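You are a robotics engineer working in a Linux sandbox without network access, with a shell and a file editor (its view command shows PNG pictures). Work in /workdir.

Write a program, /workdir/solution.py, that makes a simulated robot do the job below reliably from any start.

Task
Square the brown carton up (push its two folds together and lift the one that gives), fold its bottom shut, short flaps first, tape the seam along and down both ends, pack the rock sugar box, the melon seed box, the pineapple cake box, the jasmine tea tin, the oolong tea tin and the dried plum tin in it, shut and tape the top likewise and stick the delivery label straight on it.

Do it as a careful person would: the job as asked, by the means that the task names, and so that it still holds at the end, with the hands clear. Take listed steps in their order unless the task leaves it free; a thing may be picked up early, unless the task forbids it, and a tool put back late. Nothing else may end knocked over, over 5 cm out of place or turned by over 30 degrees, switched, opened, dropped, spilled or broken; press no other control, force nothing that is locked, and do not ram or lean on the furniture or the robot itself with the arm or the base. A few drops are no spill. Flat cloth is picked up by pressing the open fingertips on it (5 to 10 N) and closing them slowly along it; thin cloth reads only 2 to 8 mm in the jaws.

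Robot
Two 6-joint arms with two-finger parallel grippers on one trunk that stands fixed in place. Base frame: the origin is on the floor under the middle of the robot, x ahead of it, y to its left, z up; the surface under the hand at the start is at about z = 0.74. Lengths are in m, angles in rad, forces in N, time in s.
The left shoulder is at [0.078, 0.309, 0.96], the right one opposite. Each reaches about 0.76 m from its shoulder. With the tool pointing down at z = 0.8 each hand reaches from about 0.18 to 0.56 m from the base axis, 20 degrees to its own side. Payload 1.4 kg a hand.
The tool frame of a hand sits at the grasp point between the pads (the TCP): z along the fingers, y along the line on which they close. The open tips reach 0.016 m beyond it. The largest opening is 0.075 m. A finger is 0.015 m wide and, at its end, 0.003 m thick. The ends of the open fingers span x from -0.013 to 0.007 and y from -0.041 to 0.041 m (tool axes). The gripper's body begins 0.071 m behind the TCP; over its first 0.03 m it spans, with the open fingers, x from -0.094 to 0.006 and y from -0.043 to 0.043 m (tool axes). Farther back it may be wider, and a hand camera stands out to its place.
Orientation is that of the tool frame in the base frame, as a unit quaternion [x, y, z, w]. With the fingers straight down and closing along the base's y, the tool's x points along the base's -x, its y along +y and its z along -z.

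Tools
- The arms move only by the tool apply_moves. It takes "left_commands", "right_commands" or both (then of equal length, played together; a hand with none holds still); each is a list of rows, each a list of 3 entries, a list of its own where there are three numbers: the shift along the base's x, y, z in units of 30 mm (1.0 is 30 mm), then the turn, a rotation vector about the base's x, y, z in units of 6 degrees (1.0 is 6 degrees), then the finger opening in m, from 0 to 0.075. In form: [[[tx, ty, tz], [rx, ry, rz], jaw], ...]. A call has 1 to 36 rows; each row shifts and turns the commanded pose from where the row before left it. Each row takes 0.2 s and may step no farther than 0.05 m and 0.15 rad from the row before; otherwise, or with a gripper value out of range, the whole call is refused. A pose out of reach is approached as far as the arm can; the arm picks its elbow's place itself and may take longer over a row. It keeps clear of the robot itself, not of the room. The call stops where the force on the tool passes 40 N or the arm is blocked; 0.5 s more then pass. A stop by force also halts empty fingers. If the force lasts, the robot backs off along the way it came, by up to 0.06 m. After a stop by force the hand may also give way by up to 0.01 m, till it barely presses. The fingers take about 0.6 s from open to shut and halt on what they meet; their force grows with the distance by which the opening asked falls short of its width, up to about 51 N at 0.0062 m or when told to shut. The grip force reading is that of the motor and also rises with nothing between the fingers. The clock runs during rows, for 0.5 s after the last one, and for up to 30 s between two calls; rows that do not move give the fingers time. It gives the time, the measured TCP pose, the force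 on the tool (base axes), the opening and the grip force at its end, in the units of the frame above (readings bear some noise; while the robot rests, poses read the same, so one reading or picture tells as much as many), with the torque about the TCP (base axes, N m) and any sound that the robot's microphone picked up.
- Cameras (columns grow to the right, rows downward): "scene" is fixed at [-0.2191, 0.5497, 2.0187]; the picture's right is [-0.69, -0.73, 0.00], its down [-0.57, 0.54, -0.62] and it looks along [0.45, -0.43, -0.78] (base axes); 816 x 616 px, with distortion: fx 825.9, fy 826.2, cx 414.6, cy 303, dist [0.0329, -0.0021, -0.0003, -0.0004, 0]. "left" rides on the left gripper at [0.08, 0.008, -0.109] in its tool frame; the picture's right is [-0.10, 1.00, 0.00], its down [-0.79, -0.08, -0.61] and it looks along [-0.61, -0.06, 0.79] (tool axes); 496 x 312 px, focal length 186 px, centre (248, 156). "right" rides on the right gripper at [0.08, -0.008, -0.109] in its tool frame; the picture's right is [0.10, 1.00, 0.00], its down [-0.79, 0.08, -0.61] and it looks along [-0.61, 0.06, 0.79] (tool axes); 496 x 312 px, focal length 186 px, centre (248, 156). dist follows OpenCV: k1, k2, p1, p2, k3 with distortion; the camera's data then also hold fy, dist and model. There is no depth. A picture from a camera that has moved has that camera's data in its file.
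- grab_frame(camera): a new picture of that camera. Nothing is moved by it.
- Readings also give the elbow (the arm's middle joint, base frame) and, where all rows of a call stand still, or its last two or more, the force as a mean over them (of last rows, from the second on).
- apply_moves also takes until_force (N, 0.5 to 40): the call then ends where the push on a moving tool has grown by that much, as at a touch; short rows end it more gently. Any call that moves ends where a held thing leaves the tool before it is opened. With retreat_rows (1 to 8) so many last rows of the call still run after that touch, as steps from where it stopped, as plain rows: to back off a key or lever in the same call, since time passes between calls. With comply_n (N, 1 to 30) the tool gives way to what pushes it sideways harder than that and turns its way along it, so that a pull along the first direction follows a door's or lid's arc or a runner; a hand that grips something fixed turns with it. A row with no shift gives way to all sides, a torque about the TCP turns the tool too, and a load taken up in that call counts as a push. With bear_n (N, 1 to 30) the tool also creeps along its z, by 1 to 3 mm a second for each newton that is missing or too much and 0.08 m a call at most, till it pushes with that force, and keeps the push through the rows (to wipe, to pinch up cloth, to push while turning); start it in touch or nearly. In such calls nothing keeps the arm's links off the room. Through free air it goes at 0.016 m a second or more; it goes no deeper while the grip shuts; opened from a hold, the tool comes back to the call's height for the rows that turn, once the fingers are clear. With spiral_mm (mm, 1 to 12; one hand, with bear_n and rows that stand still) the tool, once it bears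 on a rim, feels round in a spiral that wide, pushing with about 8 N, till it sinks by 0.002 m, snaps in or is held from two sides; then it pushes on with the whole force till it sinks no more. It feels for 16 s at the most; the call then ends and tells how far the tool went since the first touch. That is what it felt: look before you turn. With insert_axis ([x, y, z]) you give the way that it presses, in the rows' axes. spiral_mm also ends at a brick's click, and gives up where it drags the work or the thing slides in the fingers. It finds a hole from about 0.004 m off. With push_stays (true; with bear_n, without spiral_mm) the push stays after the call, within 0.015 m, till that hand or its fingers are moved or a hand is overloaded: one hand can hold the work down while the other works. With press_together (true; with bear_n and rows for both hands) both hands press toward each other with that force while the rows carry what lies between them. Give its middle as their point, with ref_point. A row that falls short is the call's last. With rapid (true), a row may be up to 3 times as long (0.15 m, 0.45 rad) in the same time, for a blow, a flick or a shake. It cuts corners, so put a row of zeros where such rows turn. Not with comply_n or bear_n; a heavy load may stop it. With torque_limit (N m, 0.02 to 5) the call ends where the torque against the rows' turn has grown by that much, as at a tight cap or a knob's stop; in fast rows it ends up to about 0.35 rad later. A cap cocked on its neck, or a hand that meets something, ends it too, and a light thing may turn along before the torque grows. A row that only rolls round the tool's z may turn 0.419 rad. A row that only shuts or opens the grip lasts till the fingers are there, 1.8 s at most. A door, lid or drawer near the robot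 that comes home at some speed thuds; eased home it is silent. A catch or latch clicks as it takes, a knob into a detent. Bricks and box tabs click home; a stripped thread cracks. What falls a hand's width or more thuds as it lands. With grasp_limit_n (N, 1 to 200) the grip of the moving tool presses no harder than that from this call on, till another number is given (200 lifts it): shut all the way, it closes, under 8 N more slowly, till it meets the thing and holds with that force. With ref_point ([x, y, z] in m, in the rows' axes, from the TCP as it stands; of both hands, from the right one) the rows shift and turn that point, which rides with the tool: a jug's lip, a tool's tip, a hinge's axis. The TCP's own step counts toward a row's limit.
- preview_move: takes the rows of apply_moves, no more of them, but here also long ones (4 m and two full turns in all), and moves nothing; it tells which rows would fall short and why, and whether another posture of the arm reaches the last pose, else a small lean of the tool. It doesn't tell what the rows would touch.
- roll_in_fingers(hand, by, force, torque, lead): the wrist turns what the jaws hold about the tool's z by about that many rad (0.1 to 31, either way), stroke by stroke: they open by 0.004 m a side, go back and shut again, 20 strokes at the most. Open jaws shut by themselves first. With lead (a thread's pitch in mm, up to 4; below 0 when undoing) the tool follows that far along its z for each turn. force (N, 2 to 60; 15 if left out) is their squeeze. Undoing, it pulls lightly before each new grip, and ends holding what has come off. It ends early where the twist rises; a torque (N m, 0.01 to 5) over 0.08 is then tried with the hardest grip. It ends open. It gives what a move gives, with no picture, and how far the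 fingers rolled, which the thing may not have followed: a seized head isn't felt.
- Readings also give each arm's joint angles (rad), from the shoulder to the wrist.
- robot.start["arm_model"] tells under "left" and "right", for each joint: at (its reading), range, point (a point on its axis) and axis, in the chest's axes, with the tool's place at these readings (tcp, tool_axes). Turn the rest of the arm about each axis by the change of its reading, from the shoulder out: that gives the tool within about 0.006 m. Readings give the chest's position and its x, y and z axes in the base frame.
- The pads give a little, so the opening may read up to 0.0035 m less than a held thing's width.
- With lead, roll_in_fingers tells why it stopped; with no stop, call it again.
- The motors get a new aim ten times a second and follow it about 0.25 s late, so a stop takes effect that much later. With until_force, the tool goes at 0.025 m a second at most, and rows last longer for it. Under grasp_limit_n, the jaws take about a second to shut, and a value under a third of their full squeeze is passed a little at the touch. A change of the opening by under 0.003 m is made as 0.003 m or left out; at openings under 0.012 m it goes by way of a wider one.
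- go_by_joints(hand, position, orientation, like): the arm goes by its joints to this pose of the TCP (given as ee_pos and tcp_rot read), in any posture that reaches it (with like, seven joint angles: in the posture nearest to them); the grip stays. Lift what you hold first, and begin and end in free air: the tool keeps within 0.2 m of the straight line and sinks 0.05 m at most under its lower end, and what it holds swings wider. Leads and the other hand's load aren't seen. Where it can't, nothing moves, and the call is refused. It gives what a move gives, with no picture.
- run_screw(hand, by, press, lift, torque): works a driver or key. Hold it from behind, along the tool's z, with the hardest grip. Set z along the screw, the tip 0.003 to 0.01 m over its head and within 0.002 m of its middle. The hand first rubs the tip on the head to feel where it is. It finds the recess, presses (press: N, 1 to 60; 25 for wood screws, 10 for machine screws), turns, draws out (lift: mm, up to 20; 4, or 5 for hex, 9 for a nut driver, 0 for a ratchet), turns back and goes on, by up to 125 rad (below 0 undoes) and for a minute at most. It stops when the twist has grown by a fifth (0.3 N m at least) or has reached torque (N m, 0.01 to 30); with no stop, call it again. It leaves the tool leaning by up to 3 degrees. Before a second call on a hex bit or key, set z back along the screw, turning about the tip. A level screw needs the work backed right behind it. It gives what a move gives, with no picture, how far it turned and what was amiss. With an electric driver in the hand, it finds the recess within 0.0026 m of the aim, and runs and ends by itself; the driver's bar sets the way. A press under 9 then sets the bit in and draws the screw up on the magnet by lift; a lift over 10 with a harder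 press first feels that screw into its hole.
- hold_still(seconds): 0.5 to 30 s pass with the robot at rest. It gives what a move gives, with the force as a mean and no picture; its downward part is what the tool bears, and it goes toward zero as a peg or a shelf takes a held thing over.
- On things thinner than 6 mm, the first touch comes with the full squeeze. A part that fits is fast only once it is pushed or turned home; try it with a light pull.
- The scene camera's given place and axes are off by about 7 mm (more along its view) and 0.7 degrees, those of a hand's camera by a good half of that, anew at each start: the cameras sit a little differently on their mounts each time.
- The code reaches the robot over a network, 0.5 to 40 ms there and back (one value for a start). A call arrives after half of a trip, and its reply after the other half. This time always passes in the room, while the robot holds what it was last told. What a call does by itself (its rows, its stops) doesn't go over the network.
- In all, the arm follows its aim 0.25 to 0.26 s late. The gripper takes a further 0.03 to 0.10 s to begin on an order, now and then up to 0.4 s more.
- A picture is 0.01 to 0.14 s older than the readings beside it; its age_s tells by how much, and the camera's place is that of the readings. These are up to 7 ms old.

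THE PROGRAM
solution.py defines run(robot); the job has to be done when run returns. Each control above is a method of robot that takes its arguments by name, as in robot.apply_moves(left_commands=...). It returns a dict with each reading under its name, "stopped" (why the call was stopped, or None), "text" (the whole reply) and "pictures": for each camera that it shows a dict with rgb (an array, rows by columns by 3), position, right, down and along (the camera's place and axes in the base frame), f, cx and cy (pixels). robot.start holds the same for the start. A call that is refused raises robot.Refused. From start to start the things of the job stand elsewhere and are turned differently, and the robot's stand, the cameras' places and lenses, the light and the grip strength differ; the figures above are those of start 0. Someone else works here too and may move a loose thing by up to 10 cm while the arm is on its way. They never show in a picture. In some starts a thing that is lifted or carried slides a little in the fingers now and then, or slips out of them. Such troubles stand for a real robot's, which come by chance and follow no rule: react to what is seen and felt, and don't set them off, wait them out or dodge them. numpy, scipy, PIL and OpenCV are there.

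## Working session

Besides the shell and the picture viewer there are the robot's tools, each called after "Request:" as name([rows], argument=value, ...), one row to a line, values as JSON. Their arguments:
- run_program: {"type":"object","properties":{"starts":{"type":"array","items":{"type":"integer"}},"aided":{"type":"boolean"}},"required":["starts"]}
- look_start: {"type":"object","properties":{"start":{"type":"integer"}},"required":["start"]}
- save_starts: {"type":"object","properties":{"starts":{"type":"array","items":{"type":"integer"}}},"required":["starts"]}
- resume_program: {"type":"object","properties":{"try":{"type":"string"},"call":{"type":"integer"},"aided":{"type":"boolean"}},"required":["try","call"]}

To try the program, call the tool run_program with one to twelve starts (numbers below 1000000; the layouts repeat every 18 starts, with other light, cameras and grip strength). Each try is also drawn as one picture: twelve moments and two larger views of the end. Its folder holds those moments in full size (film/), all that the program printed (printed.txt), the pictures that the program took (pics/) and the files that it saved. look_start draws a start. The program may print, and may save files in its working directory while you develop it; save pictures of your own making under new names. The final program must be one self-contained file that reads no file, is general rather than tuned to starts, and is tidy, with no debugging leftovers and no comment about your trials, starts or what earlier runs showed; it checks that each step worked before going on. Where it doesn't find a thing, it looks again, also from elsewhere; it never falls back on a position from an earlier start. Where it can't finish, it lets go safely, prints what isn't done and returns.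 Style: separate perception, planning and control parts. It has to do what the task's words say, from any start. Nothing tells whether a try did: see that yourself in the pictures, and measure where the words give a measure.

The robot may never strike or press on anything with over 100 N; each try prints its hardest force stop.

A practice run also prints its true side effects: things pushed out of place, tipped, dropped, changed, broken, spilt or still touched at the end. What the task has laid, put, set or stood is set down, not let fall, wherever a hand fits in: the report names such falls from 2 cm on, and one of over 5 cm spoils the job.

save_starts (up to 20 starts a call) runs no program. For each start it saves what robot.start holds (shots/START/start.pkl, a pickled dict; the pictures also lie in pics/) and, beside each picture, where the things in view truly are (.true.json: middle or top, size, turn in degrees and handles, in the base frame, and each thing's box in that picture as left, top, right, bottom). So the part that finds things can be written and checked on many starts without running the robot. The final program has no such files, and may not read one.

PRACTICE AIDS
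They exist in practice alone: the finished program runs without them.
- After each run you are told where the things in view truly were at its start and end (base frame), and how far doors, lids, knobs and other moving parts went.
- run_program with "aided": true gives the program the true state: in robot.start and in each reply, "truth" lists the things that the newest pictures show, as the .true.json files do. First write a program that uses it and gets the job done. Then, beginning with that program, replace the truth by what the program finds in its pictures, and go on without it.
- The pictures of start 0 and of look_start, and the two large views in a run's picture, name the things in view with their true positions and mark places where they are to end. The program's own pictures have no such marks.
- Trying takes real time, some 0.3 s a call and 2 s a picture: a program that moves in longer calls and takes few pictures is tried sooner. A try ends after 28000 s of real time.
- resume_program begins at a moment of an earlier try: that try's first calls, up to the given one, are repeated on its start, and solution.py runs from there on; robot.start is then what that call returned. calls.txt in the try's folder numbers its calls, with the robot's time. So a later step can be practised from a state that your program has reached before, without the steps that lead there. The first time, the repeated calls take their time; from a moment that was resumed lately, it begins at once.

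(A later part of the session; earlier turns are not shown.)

```bash
cd /workdir; cat src/f2_flaps.py src/f3_tape.py src/g_control.py
```

```text
# ======================================================================================
# Planning: the flaps
# ======================================================================================

# A flap's angle, with the push on a short flap or the torque on a long one that takes it there.
SHORT_PUSH = [(0, 1), (10, 3), (20, 4), (30, 5), (45, 5), (60, 5), (75, 5), (92, 5), (110, 5), (125, 5), (135, 6)]
LONG_TWIST = [(0, 0), (10, 0.3), (20, 0.45), (35, 0.4), (50, 0.3), (65, 0.28), (75, 0.25)]


def on_flap(carton, side, waypoint, angle=None):
    """A waypoint that is given for an upright flap, turned with that flap."""
    hinge, way, _ = carton.hinge(side)
    return waypoint.turned(turn(way, -(carton.flaps[side] if angle is None else angle)), hinge)


def bracing(carton, hand):
    """Ways to steady the carton by its near flap: the legs that take hold and those that let go."""
    for pitch, flip in itertools.product((50, 70, 35, 95), (0, 180)):
        along = SIDE[hand] * carton.along
        grasp = on_flap(carton, NEAR, Waypoint(carton.hinge(NEAR)[0] + 0.05 * Z - 0.06 * along,
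                                               aim(azimuth(along), pitch, flip), 0.05))
        above = grasp.turned(turn(carton.along, 12), grasp.p).shifted(0.052 * Z - 0.02 * along)
        yield ([reach(hand, above), move(hand, grasp), pinch_card(hand, grasp),
                move(hand, replace(grasp, jaw=0, force=-3 * Z), rows=3)],
               [move(hand, replace(grasp, jaw=0), rows=2), release(hand, grasp), move(hand, above)])


def folding_short(carton, side, farthest):
    """Ways to push a short flap in with the hand on its side, near the wall that the other hand steadies."""
    square = replace(carton, shear=90)
    result = riding_wall(square, carton).with_flaps(**{side: 0.6 * farthest})
    for (take_hold, let_go), slant in itertools.product(bracing(carton, OTHER[side]), (20, 30, None)):
        def pushing(angle, push, lean=None, radius=0.06):
            stance = riding_wall(replace(carton, shear=np.interp(angle, [0, 30], [carton.shear, 90])), carton)
            hinge, way, into = stance.hinge(side)
            out, onward = cos(angle) * Z + sin(angle) * into, cos(angle) * into - sin(angle) * Z
            tip = hinge + SIDE[side] * np.interp(angle, [45, 75], [0.05, 0.026]) * way + radius * out - 0.005 * onward
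            lean = np.interp(angle, [30, 60, 110], [30, 18, 4]) if lean is None else lean
            if slant is None:
                return fingertip(tip - 0.006 * onward, aim(azimuth(SIDE[side] * carton.along), 68 - 0.8 * lean), push * onward)
            return fingertip(tip, inward(side, carton.yaw, lean, slant - np.interp(angle, [40, 90], [0, 15])), push * onward)

        yield [*take_hold, reach(side, pushing(-30, 0, 30, 0.095)), move(side, pushing(-20, 0)),
               move(side, *(pushing(*stage) for stage in SHORT_PUSH if stage[0] <= farthest), rows=4,
                    hold=7 if farthest > 100 else 0, after=result.with_flaps(**{side: farthest})),
               move(side, *(pushing(angle, 0) for angle in (100, 70, 40) if angle < farthest),
                    pushing(25, 0, 30, 0.1), rows=2, after=result),
               *let_go]


def riding_wall(carton, before):
    """The carton shifted so that its near wall is where it was before."""
    return replace(carton, place=carton.place + before.wall(NEAR)[0] - carton.wall(NEAR)[0])


def folding_long(carton, side, goal=None):
    """Ways to pinch a long flap at its left end and fold it; the carton may be drawn to a goal by it first."""
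    goal = goal or carton
    for pitch in (22, 14, 32):
        grasp = Waypoint(carton.hinge(side)[0] - 0.085 * carton.along + 0.052 * Z, aim(carton.yaw, pitch), 0.04)
        hinge, way, _ = goal.hinge(side)

        def folded(angle, torque=0.0, push=6.0, jaw=0.0):
            return replace(on_flap(goal, side, riding(grasp, carton, goal), angle),
                           jaw=jaw, force=-push * Z, point=hinge, torque=-torque * way)

        taken, loose = on_flap(carton, side, grasp), folded(45, 0, 0, 0.025)
        result, drawn = goal.with_flaps(**{side: 45}), between(carton, goal)
        yield [reach(LEFT, taken.shifted(0.04 * Z - 0.065 * carton.along)),
               move(LEFT, taken.shifted(0.015 * Z - 0.05 * carton.along), taken), pinch_card(LEFT, taken),
               move(LEFT, *(replace(riding(taken, carton, c), jaw=0) for c in drawn), speed=0.05, after=goal,
                    swept=[c.hull() for c in drawn[1:]]),
               move(LEFT, *(folded(*stage) for stage in LONG_TWIST if stage[0] >= min(carton.flaps[side] - 5, 75)),
                    rows=4, hold=4, width=(0.0005, 0.008), after=goal.with_flaps(**{side: 75})),
               move(LEFT, replace(loose, jaw=0), rows=6, after=result), release(LEFT, loose),
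               move(LEFT, loose.shifted(0.01 * Z - 0.06 * goal.along), loose.shifted(0.06 * Z - 0.07 * goal.along))]


def folding_far(carton):
    """Ways to fold the far flap while a fingertip keeps the right short flap out of its way."""
    hinge, _, into = carton.hinge(RIGHT)
    for (flip, pitch), legs in itertools.product(((0, 85), (180, 60), (0, 70), (180, 80)), folding_long(carton, FAR)):
        def down(angle, push):
            return pressing(hinge - 0.036 * carton.across + 0.05 * (cos(angle) * Z + sin(angle) * into) + 0.002 * Z,
                            aim(carton.yaw + flip, pitch), push)

        first = min(carton.flaps[RIGHT], 80) - 15
        above = down(first, 0).shifted(0.075 * Z)
        yield [reach(RIGHT, above), move(RIGHT, down(first, 0), down((first + 95) / 2, 2), down(95, 3), rows=3,
                                         after=carton.with_flaps(right=90)),
               *(replace(leg, after=leg.after and leg.after.with_flaps(right=88)) for leg in legs),
               move(RIGHT, down(85, 0), above, rows=2)]


# ======================================================================================
# Planning: the tape gun
# ======================================================================================

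GUN_WEIGHT, GUN_BALANCE = 4.3, vec(0.03, 0.005, 0)
GUN_BALLS = np.array([[*(GUN_ROLL + 0.026 * heading(a)), 0.03] for a in range(0, 360, 60)]
                     + [[u, -0.0185, 0, 0.016] for u in (-0.14, -0.115, -0.09)]
                     + [[0.105, -0.02, 0, 0.029], [0.128, -0.037, 0, 0.026]])
ROLLER_RADIUS, HANDLE_WIDTH = 0.011, (0.015, 0.026)


@dataclass
class GunGrip:
    """How the right hand holds the gun: the pose of the tool in the gun's frame."""
    p: np.ndarray
    R: np.ndarray

    def load(self):
        return Load(GUN_WEIGHT, (GUN_BALANCE - self.p) @ self.R,
                    np.column_stack([(GUN_BALLS[:, :3] - self.p) @ self.R, GUN_BALLS[:, 3]]))

    def waypoint(self, p, R, **details):
        """The hand's waypoint for a pose of the gun."""
        return Waypoint(p + R @ self.p, R @ self.R, **details)

    def gun_pose(self, p, R):
        return p - R @ self.R.T @ self.p, R @ self.R.T

    def rolling(self, roller, onward, rise, force=NONE):
        """Waypoint for the roller's place, the level way that it goes and the handle's angle above that way."""
        head, side = -cos(rise) * onward - sin(rise) * Z, np.cross(Z, onward)
        R = np.column_stack([head, np.cross(side, head), side])
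        return self.waypoint(roller - R @ GUN_ROLLER, R, force=force, point=roller)


# For taping, the hand's camera has to be on the side of the gun's head.
TAPING_GRIP = GunGrip(vec(-0.046, -0.0185, -0.008), aim(180, 100))


def taking_gun(gun):
    """Ways to grip the gun for taping; the jaws may turn it a little as they shut."""
    for spin in (0, 6, 12):
        grasp = TAPING_GRIP.waypoint(*gun.pose(), jaw=0.06)
        after = replace(gun, yaw=gun.yaw + spin, place=at_height(grasp.p + turn(Z, spin) @ (gun.place - grasp.p), TABLE))
        grasp = riding(grasp, gun, after)
        yield [reach(RIGHT, grasp.shifted(0.085 * Z)), move(RIGHT, grasp.shifted(0.012 * Z), exact=True),
               move(RIGHT, grasp, speed=0.03, exact=True),
               move(RIGHT, replace(grasp, jaw=0), rows=5, width=HANDLE_WIDTH, after=after)]


def nudging_gun(gun, goal):
    """Ways to slide the gun over the table by its handle."""
    way = between(gun, goal)
    for pitch, hold in ((60, -0.058), (46, -0.055), (75, -0.085)):
        grasp = GunGrip(vec(hold, GUN_HANDLE[1], 0), aim(0, pitch)).waypoint(*gun.pose(), jaw=0.05)
        end = riding(grasp, gun, goal)
        yield [reach(RIGHT, grasp.shifted(0.08 * Z)), move(RIGHT, grasp, exact=True),
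               move(RIGHT, replace(grasp, jaw=0), rows=4, width=HANDLE_WIDTH),
               move(RIGHT, *(replace(riding(grasp, gun, g), jaw=0, force=Z) for g in way), speed=0.05, rows=2, exact=True,
                    after=goal, swept=blocks_of(way[1:])),
               release(RIGHT, end), move(RIGHT, end.shifted(0.08 * Z))]


def gun_staging(planner, gun):
    """The nearest place of the gun in which it can be gripped for taping."""
    places = [replace(gun, place=gun.place + vec(x, y, 0), yaw=gun.yaw + spin) for spin in range(0, 91, 10)
              for x in np.arange(-0.12, 0.07, 0.03) for y in np.arange(-0.06, 0.1, 0.03)]
    places.sort(key=lambda place: norm(place.place - gun.place) + 0.002 * (place.yaw - gun.yaw))
    for enough in (0.4, 0.15):
        for place in places:
            if planner.choose(taking_gun(place), place, enough)[0] and (place is places[0] or (
                    planner.table.room_at(place.place)[0] > 0.06 and planner.choose(nudging_gun(gun, place), gun, enough)[0])):
                return gun if place is places[0] else place
    raise Trouble('no way to take the tape gun')


def taping(carton, grip):
    """Ways to tape the seam from right to left, in three parts: up the right end, along the top and down the left end.

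    The left hand holds the flaps shut and steadies the carton; each part ends with the tape still whole.
    """
    top, onward = carton.top() + 0.0008 * Z, -carton.along
    end = HALF_LENGTH + BOARD / 2 + ROLLER_RADIUS
    shut = carton.with_flaps(**SHUT)

    def roller(x, z, rise, forward=0.0, down=0.0):
        return grip.rolling(top + x * onward + z * Z, onward, rise, forward * onward - down * Z)

    for pitch, swing in itertools.product((52, 42, 64), (45, 30, 60)):
        def flaps(z, push, jaw):
            return fingertip(top + 0.045 * onward + z * Z, aim(carton.yaw, pitch), -push * (Z + 0.12 * onward), jaw)

        def edge(push, across=0.064, up=0.0):
            return pressing(top + across * carton.across + 0.02 * onward + up * Z, aim(carton.yaw - swing, pitch - 4), push)

        yield [
            reach(RIGHT, roller(-end - 0.035, 0.03, 100)), move(RIGHT, roller(-end - 0.02, -0.052, 100), exact=True),
            reach(LEFT, flaps(0.09, 0, OPEN)),
            move(LEFT, flaps(0.047, 0, OPEN), flaps(0.035, 3, 0.065), flaps(0.02, 8, 0.05), flaps(0.003, 11, 0.05),
                 rows=4, slack=0.015, after=shut),
            move(RIGHT, roller(-end, -0.052, 100), roller(-end, -0.052, 100, 4.5), roller(-end, -0.026, 100, 4.5),
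                 roller(-end, 0, 100, 4.5), rows=4, sound='rip'),
            move(RIGHT, roller(-end, 0.026, 95), roller(-0.1, 0.023, 90), roller(-0.1, ROLLER_RADIUS, 85, 0, 6),
                 *(roller(x, ROLLER_RADIUS, 80, 1, 7) for x in (-0.075, -0.05)), rows=4, sound='rip'),
            move(LEFT, flaps(0.005, 0, 0.05), flaps(0.05, 0, 0.05).shifted(0.03 * onward), rows=3),
            move(LEFT, edge(0, up=0.04), edge(0), edge(7), rows=4),
            move(RIGHT, *(roller(x, ROLLER_RADIUS, 75, 1, 7) for x in (-0.025, 0, 0.025, 0.05, 0.075)),
                 roller(0.1, ROLLER_RADIUS, 60, 1, 7), rows=4, sound='rip'),
            move(RIGHT, roller(0.108, 0.014, 45, 0, 1), roller(end + 0.013, 0.014, 35), roller(end + 0.013, -0.01, 30), rows=4),
            move(LEFT, edge(0), edge(0, up=0.02), edge(0, 0.035, 0.02), edge(0, 0.035), edge(13, 0.035), rows=3),
            move(RIGHT, roller(end, -0.01, 30, -2), *(roller(end, z, 30, -4.5) for z in (-0.01, -0.03, -0.05, -0.062)),
                 rows=4, sound='rip'),
            move(RIGHT, *(roller(end, -0.062, rise, -4) for rise in (38, 44, 50, 56, 62)), rows=4),
            move(RIGHT, roller(end + 0.025, -0.055, 52), rows=4),
            move(LEFT, edge(0, 0.035), edge(0, 0.06, 0.04), rows=3)]


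# ======================================================================================
# Control
# ======================================================================================

class Slipped(Trouble):
    """A held thing has left the fingers."""


class Arms:
    """Moves the two arms through waypoints and keeps the newest readings."""

    def __init__(self, robot):
        self.robot = robot
        self.reply = robot.start
        self.arm = {hand: Arm(hand) for hand in SIDE}
        self.load = {hand: None for hand in SIDE}
        self.command = {hand: (*self.read_pose(hand), self.width(hand)) for hand in SIDE}
        self.sounds = []

    # ---- readings

    def read_pose(self, hand):
        return vec(*self.reply[hand + '_ee_pos']), Rotation.from_quat(self.reply[hand + '_tcp_rot']).as_matrix()

    def pose(self, hand):
        return self.arm[hand].pose(self.joints(hand))

    def tip(self, hand):
        p, R = self.pose(hand)
        return p + R @ TIP

    def joints(self, hand):
        return np.delete(vec(*self.reply[hand + '_joint angles']), 2)

    def width(self, hand):
        return self.reply[hand + '_width']

    def force(self, hand):
        """The force that the tool exerts, beyond carrying its load."""
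        felt = vec(*self.reply.get(hand + '_mean force', self.reply[hand + '_ft_force']))
        return -felt - (self.load[hand].weight * Z if self.load[hand] else 0)

    def balls(self, hand):
        return self.arm[hand].balls(self.joints(hand), self.width(hand), self.load[hand])

    def here(self, hand, **changes):
        return replace(Waypoint(*self.pose(hand), self.command[hand][2]), **changes)

    def picture(self, camera):
        reply = self.robot.grab_frame(camera=camera)
        self.reply = {**self.reply, **reply}
        return reply['pictures'][camera]

    def heard(self, sound):
        """Whether this sound came since the last time of asking."""
        found = any(sound in line for line in self.sounds)
        self.sounds = [line for line in self.sounds if sound not in line]
        return found

    # ---- rows

    def _call(self, method, **arguments):
        try:
            self.reply = getattr(self.robot, method)(**arguments)
        except self.robot.Refused as refusal:
            raise Trouble(f'move refused: {refusal}') from None
        self.sounds += [line for line in self.reply['text'].split('\n') if 'heard' in line]
        return self.reply

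    def _play(self, paths):
        """Send commanded poses (p, R, jaw), one a row; the shorter path waits at its end."""
        length = max(map(len, paths.values()))
        paths = {hand: path + path[-1:] * (length - len(path)) for hand, path in paths.items()}
        for first in range(0, length, 36):
            commands = {}
            for hand, path in paths.items():
                part = [self.command[hand]] + path[first:first + 36]
                commands[hand + '_commands'] = [
                    [((b[0] - a[0]) / 0.03).tolist(), (np.degrees(to_rotvec(b[1] @ a[1].T)) / 6).tolist(),
                     float(np.clip(b[2], 0, OPEN))] for a, b in zip(part, part[1:])]
            reply = self._call('apply_moves', **commands)
            for hand, path in paths.items():
                self.command[hand] = path[min(first + 36, length) - 1]
            if reply['stopped'] or 'out of reach' in reply['text']:
                for hand in SIDE if reply['stopped'] else paths:
                    self.command[hand] = (*self.read_pose(hand), self.command[hand][2])
                why = reply['stopped'] or next(line for line in reply['text'].split('\n') if 'out of reach' in line)
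                raise (Slipped if 'left the tool' in why else Trouble)(why.split(';')[0])

    def _command_for(self, hand, waypoint):
        q, room = self.arm[hand].aims(waypoint, self.load[hand])
        if room < -0.08:
            raise Trouble(f'a pose is out of reach of the {hand} arm')
        return (*ideal_pose(hand, np.clip(q, JOINT_MIN + 0.01, JOINT_MAX - 0.01)), waypoint.jaw)

    @staticmethod
    def _rows_needed(a, b, speed):
        return max(norm(b[0] - a[0]) / min(0.2 * speed, 0.045),
                   norm(to_rotvec(b[1] @ a[1].T)) / min(0.8 * speed, 0.135))

    # ---- moves

    def follow(self, speed=0.1, rows=1, **chains):
        """Take one hand, or both in step, along straight lines through their waypoints."""
        last = dict(self.command)
        paths = {hand: [] for hand in chains}
        for i in range(max(map(len, chains.values()))):
            goals = {hand: self._command_for(hand, chain[min(i, len(chain) - 1)]) for hand, chain in chains.items()}
            count = max(rows, *(math.ceil(self._rows_needed(last[hand], goals[hand], speed)) for hand in chains))
            for hand, (p, R, jaw) in goals.items():
                p0, R0, jaw0 = last[hand]
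                w = to_rotvec(R @ R0.T)
                paths[hand] += [(p0 + (p - p0) * t, from_rotvec(w * t) @ R0, jaw)
                                for t in np.arange(1, count + 1) / count]
                last[hand] = (p, R, jaw)
        self._play(paths)

    def go(self, hand, *waypoints, speed=0.1, rows=1):
        self.follow(speed, rows, **{hand: waypoints})

    def by_joints(self, hand, postures, jaw, speed=0.22):
        """Move through joint postures, evenly in the joints between them."""
        path, last = [], self.command[hand]
        for a, b in zip(postures, postures[1:]):
            t = 0.0
            while t < 1:
                step = 1 - t
                while True:
                    command = self._command_for(hand, Waypoint(*self.arm[hand].pose(a + (b - a) * (t + step)), jaw))
                    if self._rows_needed(last, command, speed) <= 1 or step < 1e-3:
                        break
                    step *= 0.8
                path.append(command)
                last, t = command, t + step + 1e-9
        self._play({hand: path})

    def settle(self, hand, waypoint, tolerance=0.002):
        """In free air, take out what friction leaves of the error."""
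        for _ in range(3):
            p, R = self.pose(hand)
            shift, spin = waypoint.p - p, to_rotvec(waypoint.R @ R.T)
            if norm(shift) < tolerance and norm(spin) < 0.02 or norm(shift) > 0.03 or norm(spin) > 0.13:
                return
            p0, R0, jaw = self.command[hand]
            self._play({hand: [(p0 + 0.8 * shift, from_rotvec(0.8 * spin) @ R0, jaw)]})

    def grip(self, hand, jaw, limit=None):
        """Open or shut the fingers where they are; returns the opening reached."""
        if limit is not None:
            self._call('apply_moves', grasp_limit_n=limit,
                       **{hand + '_commands': [[[0, 0, 0], [0, 0, 0], self.command[hand][2]]]})
        self._play({hand: [(*self.command[hand][:2], jaw)] * 3})
        return self.width(hand)

    def relax(self, *hands):
        """Stop pushing, without moving."""
        self.follow(0.15, 2, **{hand: [self.here(hand)] for hand in hands})

    def wait(self, seconds):
        self._call('hold_still', seconds=seconds)


class Eyes:
    """Takes pictures, balances their colours and marks where the robot stands in them."""

    def __init__(self, arms):
        self.arms = arms
        self.calibration = Calibration()
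        self.gains = {camera: [] for camera in (LEFT, RIGHT, SCENE)}

    def adopt(self, calibration):
        self.calibration, self.arms.arm = calibration, calibration.arm

    def shoot(self, camera):
        arms = self.arms
        shot = Shot(camera, View.of(arms.picture(camera)), None if camera == SCENE else arms.joints(camera))
        view = self.calibration.view(shot)
        for hand in SIDE:
            if hand == camera:
                view.hide_own_hand(*arms.pose(hand), arms.width(hand))
            else:
                view.hide_balls(arms.balls(hand))
        for part in (HEAD, MAST, TRUNK):
            view.hide(part.corners(), 4)
        gains = table_gains(view)
        if gains is not None and len(self.gains[camera]) < 9:
            self.gains[camera].append(gains)
        if self.gains[camera]:
            view.rgb *= np.median(self.gains[camera], axis=0)
        return shot

    def look(self, camera):
        return self.calibration.view(self.shoot(camera))
```

```bash
cd /workdir; cat src/h_work.py src/i_setup.py dev/drv.py dev/dry.py dev/go.sh dev/ed.py; cat runs/067_start0/printed.txt | head -60
```

```text
# ======================================================================================
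# The job: looking and getting about
# ======================================================================================

NAMES = ['carton', 'gun', 'feeder'] + [good.name for good in GOODS]
BEFORE_LOOKING = [standing_block(vec(0.5, -0.1), (0.9, 1.6, 0.09)), standing_block(vec(0.9, -0.3), (0.5, 1.2, 0.33)),
                  standing_block(vec(0.6, -0.9), (0.9, 0.5, 0.17))]


class Workplace:
    """The robot with what it knows of the things around it."""

    def __init__(self, robot):
        self.arms = Arms(robot)
        self.eyes = Eyes(self.arms)
        self.things, self.packed = {}, []
        self.table, self.fixtures = None, BEFORE_LOOKING
        scene = View.of(robot.start['pictures'][SCENE])
        self.scene_camera = scene.position
        self.parked = {hand: parking_posture(self.arms.arm[hand], scene, self.fixtures) for hand in SIDE}

    def others(self, *names):
        return [thing for name, thing in self.things.items() if name not in names]

    def space(self, hand, *without, extra=(), alone=False):
        """What a hand has to keep clear of, leaving out the named things."""
        return Space(self.arms.arm[hand], blocks_of([*self.others(*without), *extra]) + self.fixtures,
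                     None if alone else self.arms.balls(OTHER[hand]), self.arms.load[hand])

    def travel_to(self, hand, q, jaw, *without):
        self.arms.by_joints(hand, plan_travel(self.space(hand, *without), self.arms.joints(hand), q, jaw), jaw)

    def travel(self, hand, waypoint, *without):
        self.travel_to(hand, self.arms.arm[hand].joints(waypoint.p, waypoint.R)[0], waypoint.jaw, *without)

    def park(self, *hands):
        for hand in hands or SIDE:
            if norm(self.arms.joints(hand) - self.parked[hand]) > 0.15:
                self.travel_to(hand, self.parked[hand], self.arms.command[hand][2])

    def planner(self, name='carton', *without):
        """A planner for work on the named thing that begins with the arms parked."""
        return Planner(self.arms.arm, self.parked, self.arms.load,
                       blocks_of(self.others(name, *without)) + self.fixtures, self.table)

    def perform(self, legs, name='carton'):
        """Go through the legs of a manoeuvre, checking after each that the hands did as planned."""
        arms = self.arms
        for leg in legs:
            if leg.speed:
                arms.follow(leg.speed, leg.rows, **leg.chains)
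            for hand, (*_, waypoint) in leg.chains.items():
                if not leg.speed:
                    self.travel(hand, waypoint)
                if leg.exact:
                    arms.settle(hand, waypoint)
                if norm(arms.pose(hand)[0] - waypoint.p) > leg.slack:
                    raise Trouble(f'the {hand} hand is not where it should be')
                if leg.width and not leg.width[0] < arms.width(hand) < leg.width[1]:
                    raise Slipped(f'the {hand} hand does not hold what it should')
            if leg.sound and not arms.heard(leg.sound):
                raise Trouble('the tape does not come off the roll')
            if leg.hold:
                arms.wait(leg.hold)
            if leg.after:
                self.things[name] = leg.after

    def manoeuvre(self, options, what, name='carton'):
        legs, _ = self.planner(name).choose(options, self.things[name])
        if legs is None:
            raise Trouble(f'no way to {what}')
        self.perform(legs, name)

    def inspect(self, *guesses):
        """See how the carton stands: as believed or as one of the guesses. Both hands must be free."""
        carton, others, views = self.things['carton'], self.others('carton'), []
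        target = carton.hull().middle
        for hand in (RIGHT, LEFT):
            self.park(OTHER[hand])
            q = watching(self.space(hand), target, self.scene_camera, self.arms.joints(hand))
            self.travel_to(hand, self.parked[hand] if q is None else q, OPEN)
            views += [self.eyes.look(hand), self.eyes.look(SCENE)]
            found = find_carton([carton, *guesses], views, others)
            if found is not None:
                self.things['carton'] = found
                self.park(hand)
                return found
        raise Trouble('the carton is not to be seen as it should be')

    def shoot_from(self, hand, q):
        self.travel_to(hand, q, OPEN)
        return self.eyes.shoot(hand)

    def locate(self, name, cameras=(SCENE, LEFT, RIGHT), free=(), shift=0.01, spin=5.0):
        """Find a thing anew from where the cameras are, and failing that from elsewhere with the free hands."""
        thing, others = self.things[name], self.others(name)
        views = [self.eyes.look(camera) for camera in cameras]
        found = find_again(thing, views, others, shift, spin)
        if found is None and free:
            for hand in free:
                for q in varied_viewpoints(self.space(hand), [thing.place + 0.05 * Z] * 2):
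                    views.append(self.eyes.calibration.view(self.shoot_from(hand, q)))
                self.park(hand)
            found = find_again(thing, views + [self.eyes.look(SCENE)], others, shift, spin)
        if found is None:
            raise Trouble(f'the {name} is not to be seen')
        self.things[name] = found
        return found

    def refresh(self):
        """Notice, in a picture of the whole table, which things have been moved."""
        view = self.eyes.look(SCENE)
        for name, thing in list(self.things.items()):
            outline = Outline(view, thing.solids() + hiding(self.others(name)), 3)
            if name not in self.packed and len(outline.pixels) > 10 and outline.share() < SURE:
                self.things[name] = find_again(thing, [view], self.others(name)) or thing

    def back_off(self, hand):
        """Let go, and draw the hand back from whatever it is at."""
        arms = self.arms
        arms.load[hand] = None
        arms.relax(hand)
        if arms.command[hand][2] == 0 and arms.width(hand) > 0.001:
            arms.grip(hand, min(OPEN, arms.width(hand) + 0.008))
        space, here = self.space(hand), arms.here(hand)
        if space.clearance(arms.joints(hand), here.jaw) < 0.02:
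            ways = [[here.shifted(t * way) for t in (0.3, 0.6, 1)] for up in (0.07, 0.12, 0.2, 0.03)
                    for way in (up * Z, up * Z - 0.04 * here.R[:, 2], -up * here.R[:, 2])]
            arms.go(hand, *max(ways, key=lambda way: sum(min(0.3, merit(space, [w], True)) for w in way)), speed=0.06)

    def attempt(self, step, *arguments, tries=4):
        """Do a step; after trouble, draw back, look again and go on from what is seen."""
        for left in reversed(range(tries)):
            try:
                return step(*arguments)
            except Trouble as trouble:
                if not left:
                    raise
                print(f'Trying again: {trouble}.')
                for hand in SIDE:
                    self.back_off(hand)
                self.park()
                self.refresh()

    def survey(self):
        """Find all the things, and learn how the arms and cameras truly stand."""
        self.park()
        shots = [self.eyes.shoot(SCENE)]
        known = find_on_table([shots[0].view], {})
        if 'carton' not in known:
            raise Trouble('the carton is not to be seen')
        carton = known['carton'].place
        goods = np.mean([known[g.name].place for g in GOODS if g.name in known] + [carton + vec(0.05, 0.33, 0)], axis=0)
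        gun = known['gun'].place if 'gun' in known else carton + vec(0.04, -0.33, 0)
        feeder = known['feeder'].place if 'feeder' in known else carton + vec(0.22, 0.1, 0)
        between = (goods + carton) / 2
        targets = {LEFT: [goods, between, goods - 0.1 * X, (goods + feeder) / 2, between, goods + 0.1 * X, between],
                   RIGHT: [gun, (gun + carton) / 2, gun, between, (feeder + carton) / 2, between, goods]}
        for hand in SIDE:
            shots += [self.shoot_from(hand, q) for q in varied_viewpoints(self.space(hand), targets[hand])]
            self.park(hand)
        for _ in range(2):
            calibration, known, agreed = calibrate(shots, known)
            views = [calibration.view(shot) for shot in shots]
            known = find_on_table(views, confirmed(known, views))
        if min(agreed[hand] for hand in SIDE) < 4:
            raise Trouble('the cameras do not agree with each other')
        missing = [name for name in NAMES if name not in known]
        if missing:
            raise Trouble('not to be seen: ' + ', '.join(missing))
        self.eyes.adopt(calibration)
        self.things, self.table = known, TableMap(views, known.values())
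        self.fixtures = self.table.blocks()
        return shots


# ======================================================================================
# The job: setting the carton up
# ======================================================================================

MIDDLE = vec(0.39, -0.14, TABLE)        # where both hands work well on the carton


class Setting(Workplace):
    def square_up(self):
        carton = self.things['carton']
        if isinstance(carton, FlatCarton):
            station, _ = self.planner().station(carton, replace(carton, place=MIDDLE - 0.04 * Y, yaw=-85), range(-105, -64, 5),
                                                lambda flat: [(squaring(flat), flat)])
            if station is not carton:
                self.manoeuvre(sliding(carton, station), 'slide the carton')
                carton = self.inspect()
        flat = carton.flattened()
        self.manoeuvre(squaring(flat, carton.shear), 'square the carton up')
        if self.inspect(flat, *(flat.opened(shear) for shear in (20, 45, 70))).shear < 68:
            raise Trouble('the carton is not square yet')

    def short_flap_station(self, carton):
        return self.planner().station(carton, replace(carton, place=MIDDLE + 0.04 * Y, yaw=-88), range(-105, -59, 5),
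                                      lambda c: [(folding_short(c, side, 135), c) for side in SHORT_FLAPS])[0]

    def stand_up(self):
        carton = self.things['carton']
        if carton.lying:
            self.manoeuvre(rolling(carton), 'stand the carton up')
            if self.inspect(carton).lying:
                raise Trouble('the carton does not stand yet')

    def draw_to(self, station):
        if station is not self.things['carton']:
            self.manoeuvre(dragging(self.things['carton'], station), 'move the carton')
            self.inspect()

    def fold_short_flaps(self):
        self.draw_to(self.short_flap_station(self.things['carton']))
        for side in (RIGHT, LEFT):
            self.manoeuvre(folding_short(self.things['carton'], side, 135), f'fold the {side} flap')
            self.inspect()

    def taping_station(self, carton):
        planner = self.planner('carton', 'gun')
        planner.loads = {LEFT: None, RIGHT: TAPING_GRIP.load()}
        ready = carton.with_flaps(left=88, right=88, near=45, far=45)
        station, _ = planner.station(ready, replace(carton, place=vec(0.44, -0.14, TABLE), yaw=-56), range(-68, -39, 4),
                                     lambda c: [(taping(c, TAPING_GRIP), c)], 0.4)
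        return replace(carton, place=station.place, yaw=station.yaw)

    def fold_long_flaps(self):
        carton = self.things['carton']
        goal = self.taping_station(carton)
        station, _ = self.planner().station(goal, goal, range(-90, -29, 6), lambda c: [(folding_far(c), c)], 0.3)
        self.draw_to(station)
        self.manoeuvre(folding_far(self.things['carton']), 'fold the far flap')
        carton = self.inspect()
        self.manoeuvre(folding_long(carton, NEAR, replace(carton, place=goal.place, yaw=goal.yaw)), 'fold the near flap')
        self.inspect()

    def take_gun(self):
        arms, gun = self.arms, self.things['gun']
        staging = gun_staging(self.planner('gun'), gun)
        if staging is not gun:
            self.manoeuvre(nudging_gun(gun, staging), 'turn the tape gun', 'gun')
            self.locate('gun', (RIGHT, SCENE))
        self.manoeuvre(taking_gun(self.things['gun']), 'take the tape gun', 'gun')
        self.gun_rest = self.locate('gun', (RIGHT, SCENE), shift=0.005, spin=3)
        (p, R), (at, axes) = arms.pose(RIGHT), self.gun_rest.pose()
        self.gun_grip = GunGrip((p - at) @ axes, axes.T @ R)
        arms.load[RIGHT] = self.gun_grip.load()
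        del self.things['gun']
        arms.go(RIGHT, arms.here(RIGHT).shifted(0.01 * Z), arms.here(RIGHT).shifted(0.06 * Z), rows=4)

    def tape(self):
        self.manoeuvre(taping(self.things['carton'], self.gun_grip), 'tape the seam')
        if not self.arms.heard('snap'):
            raise Trouble('the tape is not cut')

    def put_gun_down(self):
        arms, down = self.arms, self.gun_grip.waypoint(*self.gun_rest.pose())
        self.park(LEFT)
        self.travel(RIGHT, down.shifted(0.06 * Z))
        arms.go(RIGHT, down.shifted(0.012 * Z), rows=4)
        arms.settle(RIGHT, down.shifted(0.012 * Z), 0.003)
        arms.go(RIGHT, down.shifted(0.002 * Z), rows=4)
        arms.load[RIGHT] = None
        arms.go(RIGHT, down, rows=4)
        arms.grip(RIGHT, 0.05)
        arms.go(RIGHT, down.shifted(0.085 * Z, jaw=0.05))
        self.things['gun'] = self.gun_rest
        self.locate('gun', (RIGHT, SCENE))


"""drive the job's steps with checkpoints"""
from h import *
from cal import errs
def tstate(w):
    t=w.arms.robot.T; c=t.get('brown carton')
    if not c: return ''
    g=lambda n:t.get('brown carton '+n,{}).get('now',-1)
    return f"{np.round(np.array(c['centre'])*1e3).astype(int)} y{c['yaw']:.0f} t{c['tilt']} sh{g('left wall'):.0f} "+' '.join(e[0].upper()+''.join(f" {g(s+' '+e+' flap'):.0f}" for s in('left','right','front','back')) for e in('bottom','top'))
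def belief(c):
    return f"{np.round(c.wall(NEAR)[0]*1e3).astype(int) if isinstance(c,Carton) else np.round((c.place-0.075*heading(c.yaw))*1e3).astype(int)} y{c.yaw:.0f} sh{c.shear:.0f} "+(' '.join(f'{v:.0f}' for v in c.flaps.values()) if isinstance(c,Carton) else '')
def instrument(w,verbose):
    perform,inspect=w.perform,w.inspect
    def p(legs,name='carton'):
        for i,leg in enumerate(legs):
            try: perform([leg],name)
            except Trouble: print('   at leg',i,'of',len(legs),tstate(w),*[((w.arms.pose(h)[0]-c[-1].p)*1e3).round() for h,c in leg.chains.items()],*[w.arms.width(h) for h in leg.chains]); raise
            if verbose and leg.speed and (verbose>1 or leg.after or leg.sound): print('  ',i,tstate(w),*[f"{h[0]} e{((w.arms.pose(h)[0]-c[-1].p)*1e3).round().astype(int)} F{w.arms.force(h).round().astype(int)}" for h,c in leg.chains.items()])
    def ins(*a,**k):
        c=inspect(*a,**k)
        if verbose: print('   saw',belief(c),'| true',tstate(w))
        return c
    w.perform,w.inspect=p,ins
def save(w,name):
    keep={k:w.__dict__.pop(k) for k in ('perform','inspect')}
    import io,contextlib
    with contextlib.redirect_stdout(io.StringIO()): wsave(w,name)
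    w.__dict__.update(keep)
def drive(robot,steps,start=None,verbose=1,tries=1):
    w=wload(robot,start) if start else Job(Rec(robot)); watch(w); instrument(w,verbose)
    try:
        for step in steps:
            t0=time.process_time(); name=step if isinstance(step,str) else step.__name__
            if isinstance(step,str): n,*a=step.split(); w.attempt(getattr(w,n),*a,tries=tries)
            else: step(w,w.arms)
            name=name.replace(' ','_'); save(w,name)
            print(name,'call',w.arms.robot.n,f'cpu {time.process_time()-t0:.0f}',errs(w.things,w.arms.robot.T) if name=='survey' else tstate(w))
    except Trouble as e: print('TROUBLE',e,'|',' < '.join(f'{f.name}:{f.lineno}' for f in traceback.extract_tb(e.__traceback__)[:0:-1] if 'full' in f.filename),'call',w.arms.robot.n); save(w,'trouble')
    finally: dump(w)
"""run steps offline with perfect arms and eyes"""
from drv import *
def dry(w,log=None):
    a=w.arms; w.ratings=[]
    def put(h,q,jaw):
        p,M=ideal_pose(h,q); a.reply.update({h+'_ee_pos':p,h+'_tcp_rot':Rotation.from_matrix(M).as_quat(),h+'_joint angles':np.insert(q,2,0),h+'_width':jaw}); a.command[h]=(p,M,jaw)
    def follow(speed=0,rows=0,**chains):
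        for h,c in chains.items():
            for x in c: a._command_for(h,x)
            put(h,a.arm[h].joints(c[-1].p,c[-1].R)[0],c[-1].jaw)
    a.follow=follow; a.by_joints=lambda h,qs,jaw:put(h,qs[-1],jaw); a.settle=a.wait=lambda *x:None; a.heard=lambda s:True
    perform=w.perform
    w.perform=lambda legs,*n:perform([replace(l,width=None) for l in legs],*n)
    def inspect(*g,**k): w.park(); return w.things['carton']
    w.inspect=inspect; w.locate=lambda n,*x,**k:w.things[n]; w.refresh=lambda:None
    m=w.manoeuvre
    def man(options,what,name='carton'):
        options=list(options); c=w.things[name]; r=w.planner(name).choose(options,c)[1]; w.ratings.append(f'{what}@{c.place[0]:.2f},{c.place[1]:.2f},{c.yaw:.0f}={r:.1f}'.replace('the ','').replace('0.','.')); m(options,what,name)
    def grip(h,jaw,limit=None): put(h,a.joints(h),jaw); return jaw
    a.grip=grip
    w.manoeuvre=man
    return w
def play(path,steps):
    w=dry(oload(path)); t0=time.process_time()
    try:
        for s in steps: n,*x=s.split(); getattr(w,n)(*x)
    except Trouble as e: w.ratings.append(f'TROUBLE {e} in {s}')
    print(path,'; '.join(w.ratings),f'cpu {time.process_time()-t0:.0f}'); return w
if __name__=='__main__': play(sys.argv[1],sys.argv[2:])
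#!/bin/bash
# go.sh "python args of drive"  -> writes solution.py
cd /workdir; python3 dev/build.py
cat > solution.py <<F
import sys; sys.path.insert(0,'/workdir/dev')
from drv import *
$2
def run(robot): drive(robot,$1)
F
python3 -c "import solution"
def sub(f,a,b):
    f='/workdir/src/'+f if '/' not in f else f
    s=open(f).read(); assert s.count(a)==1,(f,s.count(a),a[:60]); open(f,'w').write(s.replace(a,b))
def cut(f,a,z,b):
    """replace from the start of a up to the start of z (end of file if z is None)"""
    f='/workdir/src/'+f if '/' not in f else f
    s=open(f).read(); assert s.count(a)==1,(f,s.count(a),a[:60]); i=s.index(a); j=len(s) if z is None else s.index(z,i+1); open(f,'w').write(s[:i]+b+s[j:])
   4 [ 308 -147  867] y-86 t90 sh90 B -0 -0 0 0 T 0 -0 0 0 l e[-1 -5 -1] F[ 1 -7  0] r e[-1  4  0] F[0 7 0]
   saw [ 306 -148  866] y-86 sh90 -2 -1 1 -2 | true [ 309 -147  866] y-86 t90 sh90 B -0 -0 0 0 T 0 -0 0 1
stand_up call 77 cpu 1 [ 309 -147  866] y-86 t90 sh90 B -0 -0 0 0 T 0 -0 0 1
   6 [ 310 -146  866] y-86 t90 sh86 B -0 137 -0 0 T 0 -0 0 1 r e[-8 -9 -3] F[ 1 -2 -2]
   7 [ 309 -146  866] y-86 t90 sh87 B -0 92 -0 0 T 0 -0 0 1 r e[ 1  1 -3] F[0 0 0]
   saw [ 307 -148  866] y-86 sh87 -2 81 -1 -1 | true [ 309 -146  866] y-86 t90 sh87 B -0 82 -0 0 T 0 -0 -1 1
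   6 [ 309 -146  866] y-86 t90 sh88 B 150 82 -0 0 T 0 -0 -0 1 l e[ -8  14 -10] F[ 0  3 -3]
   7 [ 308 -146  866] y-86 t90 sh88 B 90 82 -0 0 T 0 -0 -0 1 l e[ 1 -1 -6] F[1 0 1]
   saw [ 306 -149  866] y-86 sh88 87 79 0 -2 | true [ 309 -146  866] y-86 t90 sh88 B 90 82 -0 0 T 0 -0 -0 1
fold_short_flaps call 113 cpu 2 [ 309 -146  866] y-86 t90 sh88 B 90 82 -0 0 T 0 -0 -0 1
   3 [ 358 -201  867] y-52 t90 sh87 B 90 82 -1 0 T 0 -0 0 1 l e[1 6 2] F[ 0 -2  1]
   saw [ 357 -201  866] y-52 sh88 88 81 2 -1 | true [ 358 -201  866] y-52 t90 sh87 B 90 82 -1 0 T 0 -0 0 1
   1 [ 358 -202  866] y-52 t90 sh87 B 90 94 -1 0 T 0 -0 0 1 r e[-2 -2 -4] F[0 0 0]
   5 [ 358 -202  866] y-52 t90 sh87 B 90 94 -1 0 T 0 -0 0 1 l e[ 0 -1  0] F[ 1 -1  0]
   6 [ 358 -204  866] y-53 t88 sh88 B 90 96 -20 69 T 0 -0 0 1 l e[ 0 -4  5] F[  2  -3 -13]
   7 [ 357 -206  866] y-52 t90 sh88 B 90 95 -8 46 T 0 -0 0 1 l e[ 0 -2  0] F[0 0 0]
   saw [ 357 -207  866] y-52 sh89 89 86 -8 39 | true [ 357 -206  866] y-52 t90 sh88 B 90 88 -8 38 T 0 -0 1 1
   3 [ 357 -211  866] y-52 t90 sh88 B 90 88 -8 38 T 0 -0 1 1 l e[-1  1 -2] F[ 0 -1  0]
   at leg 4 of 8 [ 392 -220  920] y-49 t106 sh90 B 90 87 50 39 T 0 -0 1 1 [24.  2. 36.] 0.0027
TROUBLE the left hand is not where it should be | perform:2143 < manoeuvre:2157 < fold_long_flaps:2320 < attempt:2220 call 146
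```

View /workdir/runs/067_start0/film.png

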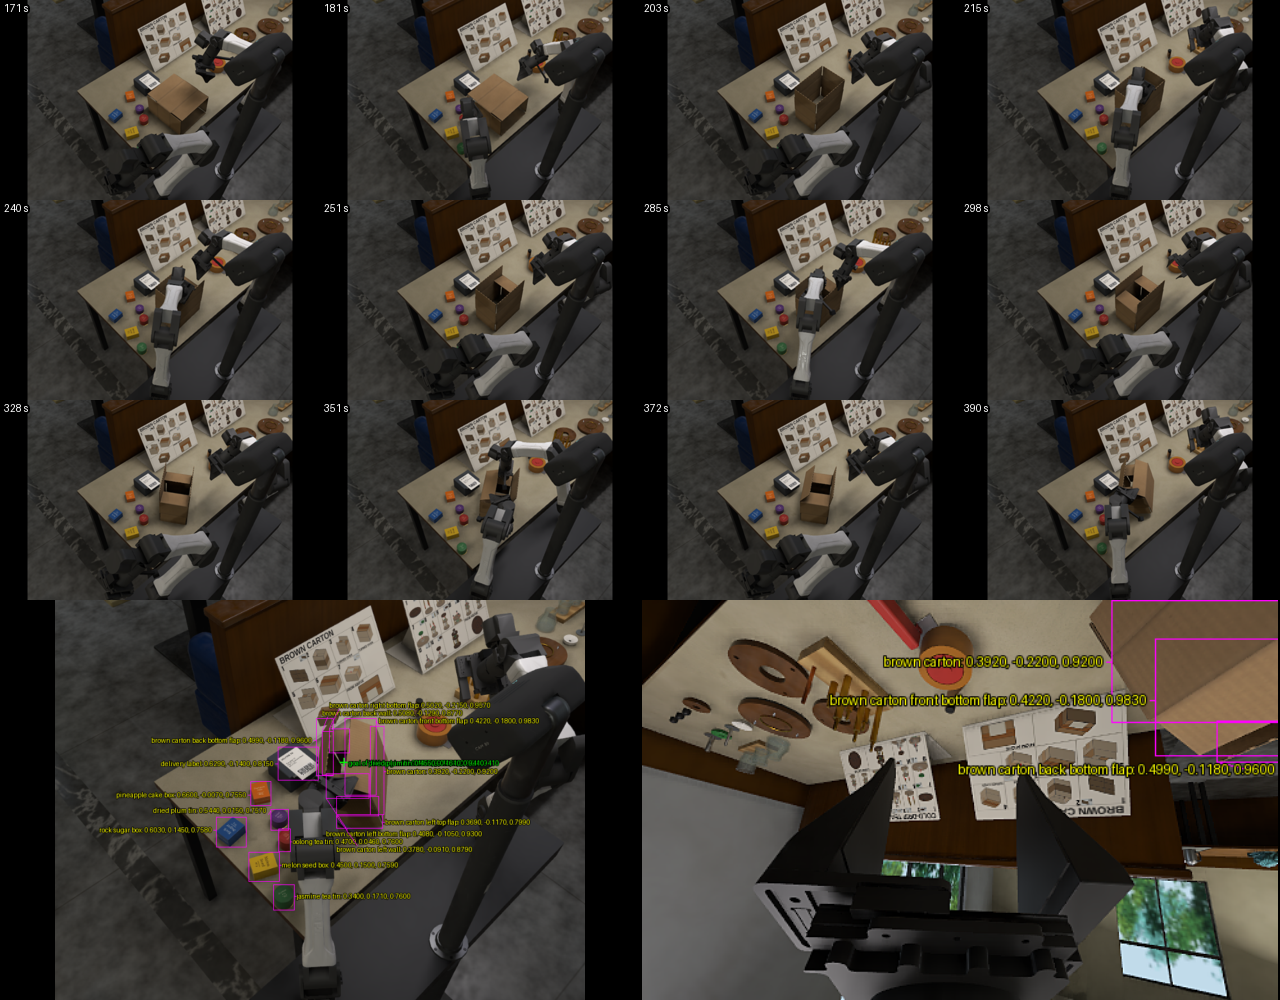

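```bash
cd /workdir; ls runs/067_start0 runs/067_start0/film; tail -25 runs/067_start0/calls.txt | cut -c1-200; cat dev/h.py
```

```text
runs/067_start0:
calls.txt
film
film.png
fold_short_flaps.pkl
pics
printed.txt
solution.py
stand_up.pkl
trouble.pkl
views.pkl

runs/067_start0/film:
00_171s.png
01_181s.png
02_203s.png
03_215s.png
04_240s.png
05_251s.png
06_285s.png
07_298s.png
08_328s.png
09_351s.png
10_372s.png
11_390s.png
122 328.3 s grab_frame
123 328.3 s grab_frame
124 330.7 s apply_moves
125 332.7 s apply_moves
126 335.4 s apply_moves
127 340.0 s apply_moves
128 341.7 s apply_moves
129 343.4 s apply_moves
130 344.3 s apply_moves
131 351.2 s apply_moves
132 355.7 s hold_still
133 358.2 s apply_moves
134 359.5 s apply_moves
135 361.6 s apply_moves
136 363.7 s apply_moves
137 368.7 s apply_moves
138 371.5 s apply_moves
139 371.5 s grab_frame
140 371.5 s grab_frame
141 373.9 s apply_moves
142 379.1 s apply_moves
143 380.8 s apply_moves
144 382.3 s apply_moves
145 383.2 s apply_moves
146 390.1 s apply_moves
"""experiment harness on top of full.py"""
import sys,pickle,time
sys.path.insert(0,'/workdir/dev')
from full import *
import full
np.set_printoptions(precision=3,suppress=True,linewidth=170)
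class Rec:
    def __init__(s,robot,n=0,truth=None):
        s._r=robot; s.n=n; s.start=robot.start; s.Refused=robot.Refused; s.T=truth or {}; s._note(robot.start)
    def _note(s,r):
        for t in r.get('truth',[]): s.T[t['name']]=t
    def __getattr__(s,k):
        f=getattr(s._r,k)
        def g(**a):
            s.n+=1; r=f(**a); s._note(r); return r
        return g
def state(a,names='FBF BBF LBF RBF LW'):
    t=a.robot.T; s=''
    for k,v in t.items():
        if k.startswith('brown carton ') and 'now' in v:
            n=''.join(w[0] for w in k.split()[2:]).upper()
            if n in names.split(): s+=f" {n}={v['now']:.0f}"
    c=t['brown carton']; return f"{c['centre']} yaw {c['yaw']} tilt {c['tilt']}{s}"
def save(a,name,**v):
    d=dict(n=a.robot.n,T=a.robot.T,command=a.command,load=a.load,arm=a.arm,v=v)
    pickle.dump(d,open(name+'.pkl','wb')); print('CHECKPOINT',name,'call',a.robot.n)
def load(robot,path):
    d=pickle.load(open('/workdir/runs/'+path+'.pkl','rb')); a=Arms(Rec(robot,d['n'],d['T'])); a.command=d['command']; a.load=d['load']; a.arm=d.get('arm',a.arm)
    return a,type('V',(),d['v'])
def space(a,hand,blocks=()): return Space(a.arm[hand],blocks,a.balls(OTHER[hand]),a.load[hand])
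def travel(a,hand,w,blocks=()):
    q1,room=a.arm[hand].joints(w.p,w.R)
    if room<0: raise Trouble(f'unreachable {q1}')
    a.by_joints(hand,plan_travel(space(a,hand,blocks),a.joints(hand),q1,w.jaw),w.jaw)
def park(a,hand,blocks=(),jaw=OPEN): travel(a,hand,Waypoint(*a.arm[hand].pose(PARKED),jaw),blocks)
def grab(a,c): return a.picture(c)
def things(a):
    return [standing_block(t['centre'],t['size'],t['yaw']) for k,t in a.robot.T.items() if k.endswith((' box',' tin'))]
def wsave(w,name,**v):
    a=w.arms; d={k:x for k,x in w.__dict__.items() if k not in('arms','eyes','v')}
    pickle.dump(dict(n=a.robot.n,T=a.robot.T,command=a.command,load=a.load,cal=w.eyes.calibration,gains=w.eyes.gains,d=d,v=v),open(name+'.pkl','wb')); print('CHECKPOINT',name,'call',a.robot.n)
def wload(robot,path,cls=None):
    d=pickle.load(open('/workdir/runs/'+path+'.pkl','rb')); cls=cls or getattr(full,'Job',Workplace); w=cls.__new__(cls)
    w.arms=Arms(Rec(robot,d['n'],d['T'])); w.eyes=Eyes(w.arms); w.eyes.adopt(d['cal']); w.eyes.gains=d['gains']; w.arms.command=d['command']; w.arms.load=d['load']; w.__dict__.update(d['d']); w.v=type('V',(),d['v'])
    return w
def fake(things,cal=None,table=None,fixtures=None,q=None):
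    """offline workplace with arms at given joints"""
    class R: pass
    r=R(); r.start={}; q=q or {h:PARKED for h in SIDE}
    for h in SIDE:
        p,M=ideal_pose(h,q[h]); r.start.update({h+'_ee_pos':p,h+'_tcp_rot':Rotation.from_matrix(M).as_quat(),h+'_joint angles':np.insert(q[h],2,0),h+'_width':OPEN})
    w=Job.__new__(Job); w.arms=Arms(r); w.eyes=Eyes(w.arms); w.eyes.adopt(cal or Calibration()); w.things=dict(things); w.table=table; w.fixtures=fixtures if fixtures is not None else table.blocks(); w.parked=q; w.packed=[]
    return w
def oload(path):
    d=pickle.load(open('/workdir/runs/'+path+'.pkl','rb')); w=fake(d['d']['things'],d['cal'],d['d']['table'],q=d['d']['parked']); w.__dict__.update(d['d']); w.T=d['T']; return w
def why(space,w,fingers=True):
    q,room=space.arm.joints(w.p,w.R); b=space.arm.balls(q,w.jaw,space.load)[0 if fingers else TIP_BALLS:-4]
    g=box_distance((b[None,:,:3]-space.middles[:,None])@space.axes,space.halves[:,None],space.rounds)-b[:,3]; i,j=np.unravel_index(g.argmin(),g.shape)
    return f'room {room:.2f} q {np.degrees(q).round()} clr {space.clearance(q,w.jaw,fingers):.3f} block {space.middles[i]} {g.min():.3f} ball {j-len(b)} table {(b[:,2]-b[:,3]).min()-TABLE:.3f}'
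import traceback
def watch(w):
    """keep every view with the things as then believed"""
    w.eyes.seen=[]; shoot=w.eyes.shoot
    def sh(c):
        s=shoot(c); v=w.eyes.calibration.view(s)
        w.eyes.seen.append((w.arms.robot.n,c,replace(v,rgb=v.rgb.astype(np.float16)),dict(w.things),dict(w.arms.robot.T))); del w.eyes.seen[:-60]; return s
    w.eyes.shoot=sh
def dump(w): pickle.dump(w.eyes.seen,open('views.pkl','wb'))
def views(run):
    return [(n,c,replace(v,rgb=v.rgb.astype(np.float32)),th,T) for n,c,v,th,T in pickle.load(open(f'/workdir/runs/{run}/views.pkl','rb'))]
def session(robot,path,body):
    w=wload(robot,path); watch(w)
    try: body(w,w.arms)
    except Trouble as e: print('TROUBLE',e,'|',' < '.join(f'{f.name}:{f.lineno}' for f in traceback.extract_tb(e.__traceback__)[:0:-1]),'call',w.arms.robot.n)
    finally: dump(w)
def diag(P,legs,carton,lim=0.5):
    balls,work=dict(P.resting),blocks_of([carton])
    for i,leg in enumerate(legs):
        later=work if leg.after is None else blocks_of([leg.after]); bad={}
        if leg.swept and P.room_for(*leg.swept)/0.02<lim: print(' leg',i,'swept',round(P.room_for(*leg.swept),3))
        for k,ws in enumerate(zip(*leg.chains.values())):
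            for h,w in zip(leg.chains,ws):
                s=Space(P.arms[h],P.blocks+work*(leg.speed==0),balls[OTHER[h]],P.loads[h],work if later is work else ())
                q=s.arm.joints(w.p,w.R)[0]; qa,room=s.arm.aims(w,s.load); b=balls[h]=s.arm.balls(q,w.jaw,s.load); c=s.clearance(q,w.jaw,leg.speed==0)
                if room/0.3<min(lim,bad.get(h+'q',(9,))[0]): bad[h+'q']=(room/0.3,f'#{k} q {np.degrees(q).round()} aim {np.degrees(qa).round()}')
                if c/0.02<min(lim,bad.get(h+'c',(9,))[0]):
                    b=b[:-4]; g=box_distance((b[None,:,:3]-s.middles[:,None])@s.axes,s.halves[:,None],s.rounds)-b[:,3]; m=np.unravel_index(np.abs(g-c).argmin(),g.shape)
                    o=np.linalg.norm(b[:,None,:3]-s.others[:,:3],axis=-1)-b[:,3:]-s.others[:,3]
                    bad[h+'c']=(c/0.02,f'#{k} '+(f'block {m[0]} {s.middles[m[0]].round(2)} ball {m[1]}/{len(b)}' if abs(g[m]-c)<1e-9 else f'other arm {np.unravel_index(o.argmin(),o.shape)}'.replace('np.int64','') if abs(o.min()-c)<1e-9 else f'table/self ball {(b[:,2]-b[:,3]).argmin()}'))
        for k,(v,t) in bad.items(): print(f' leg {i} {k} {v:.2f} {t}')
        work=later
```

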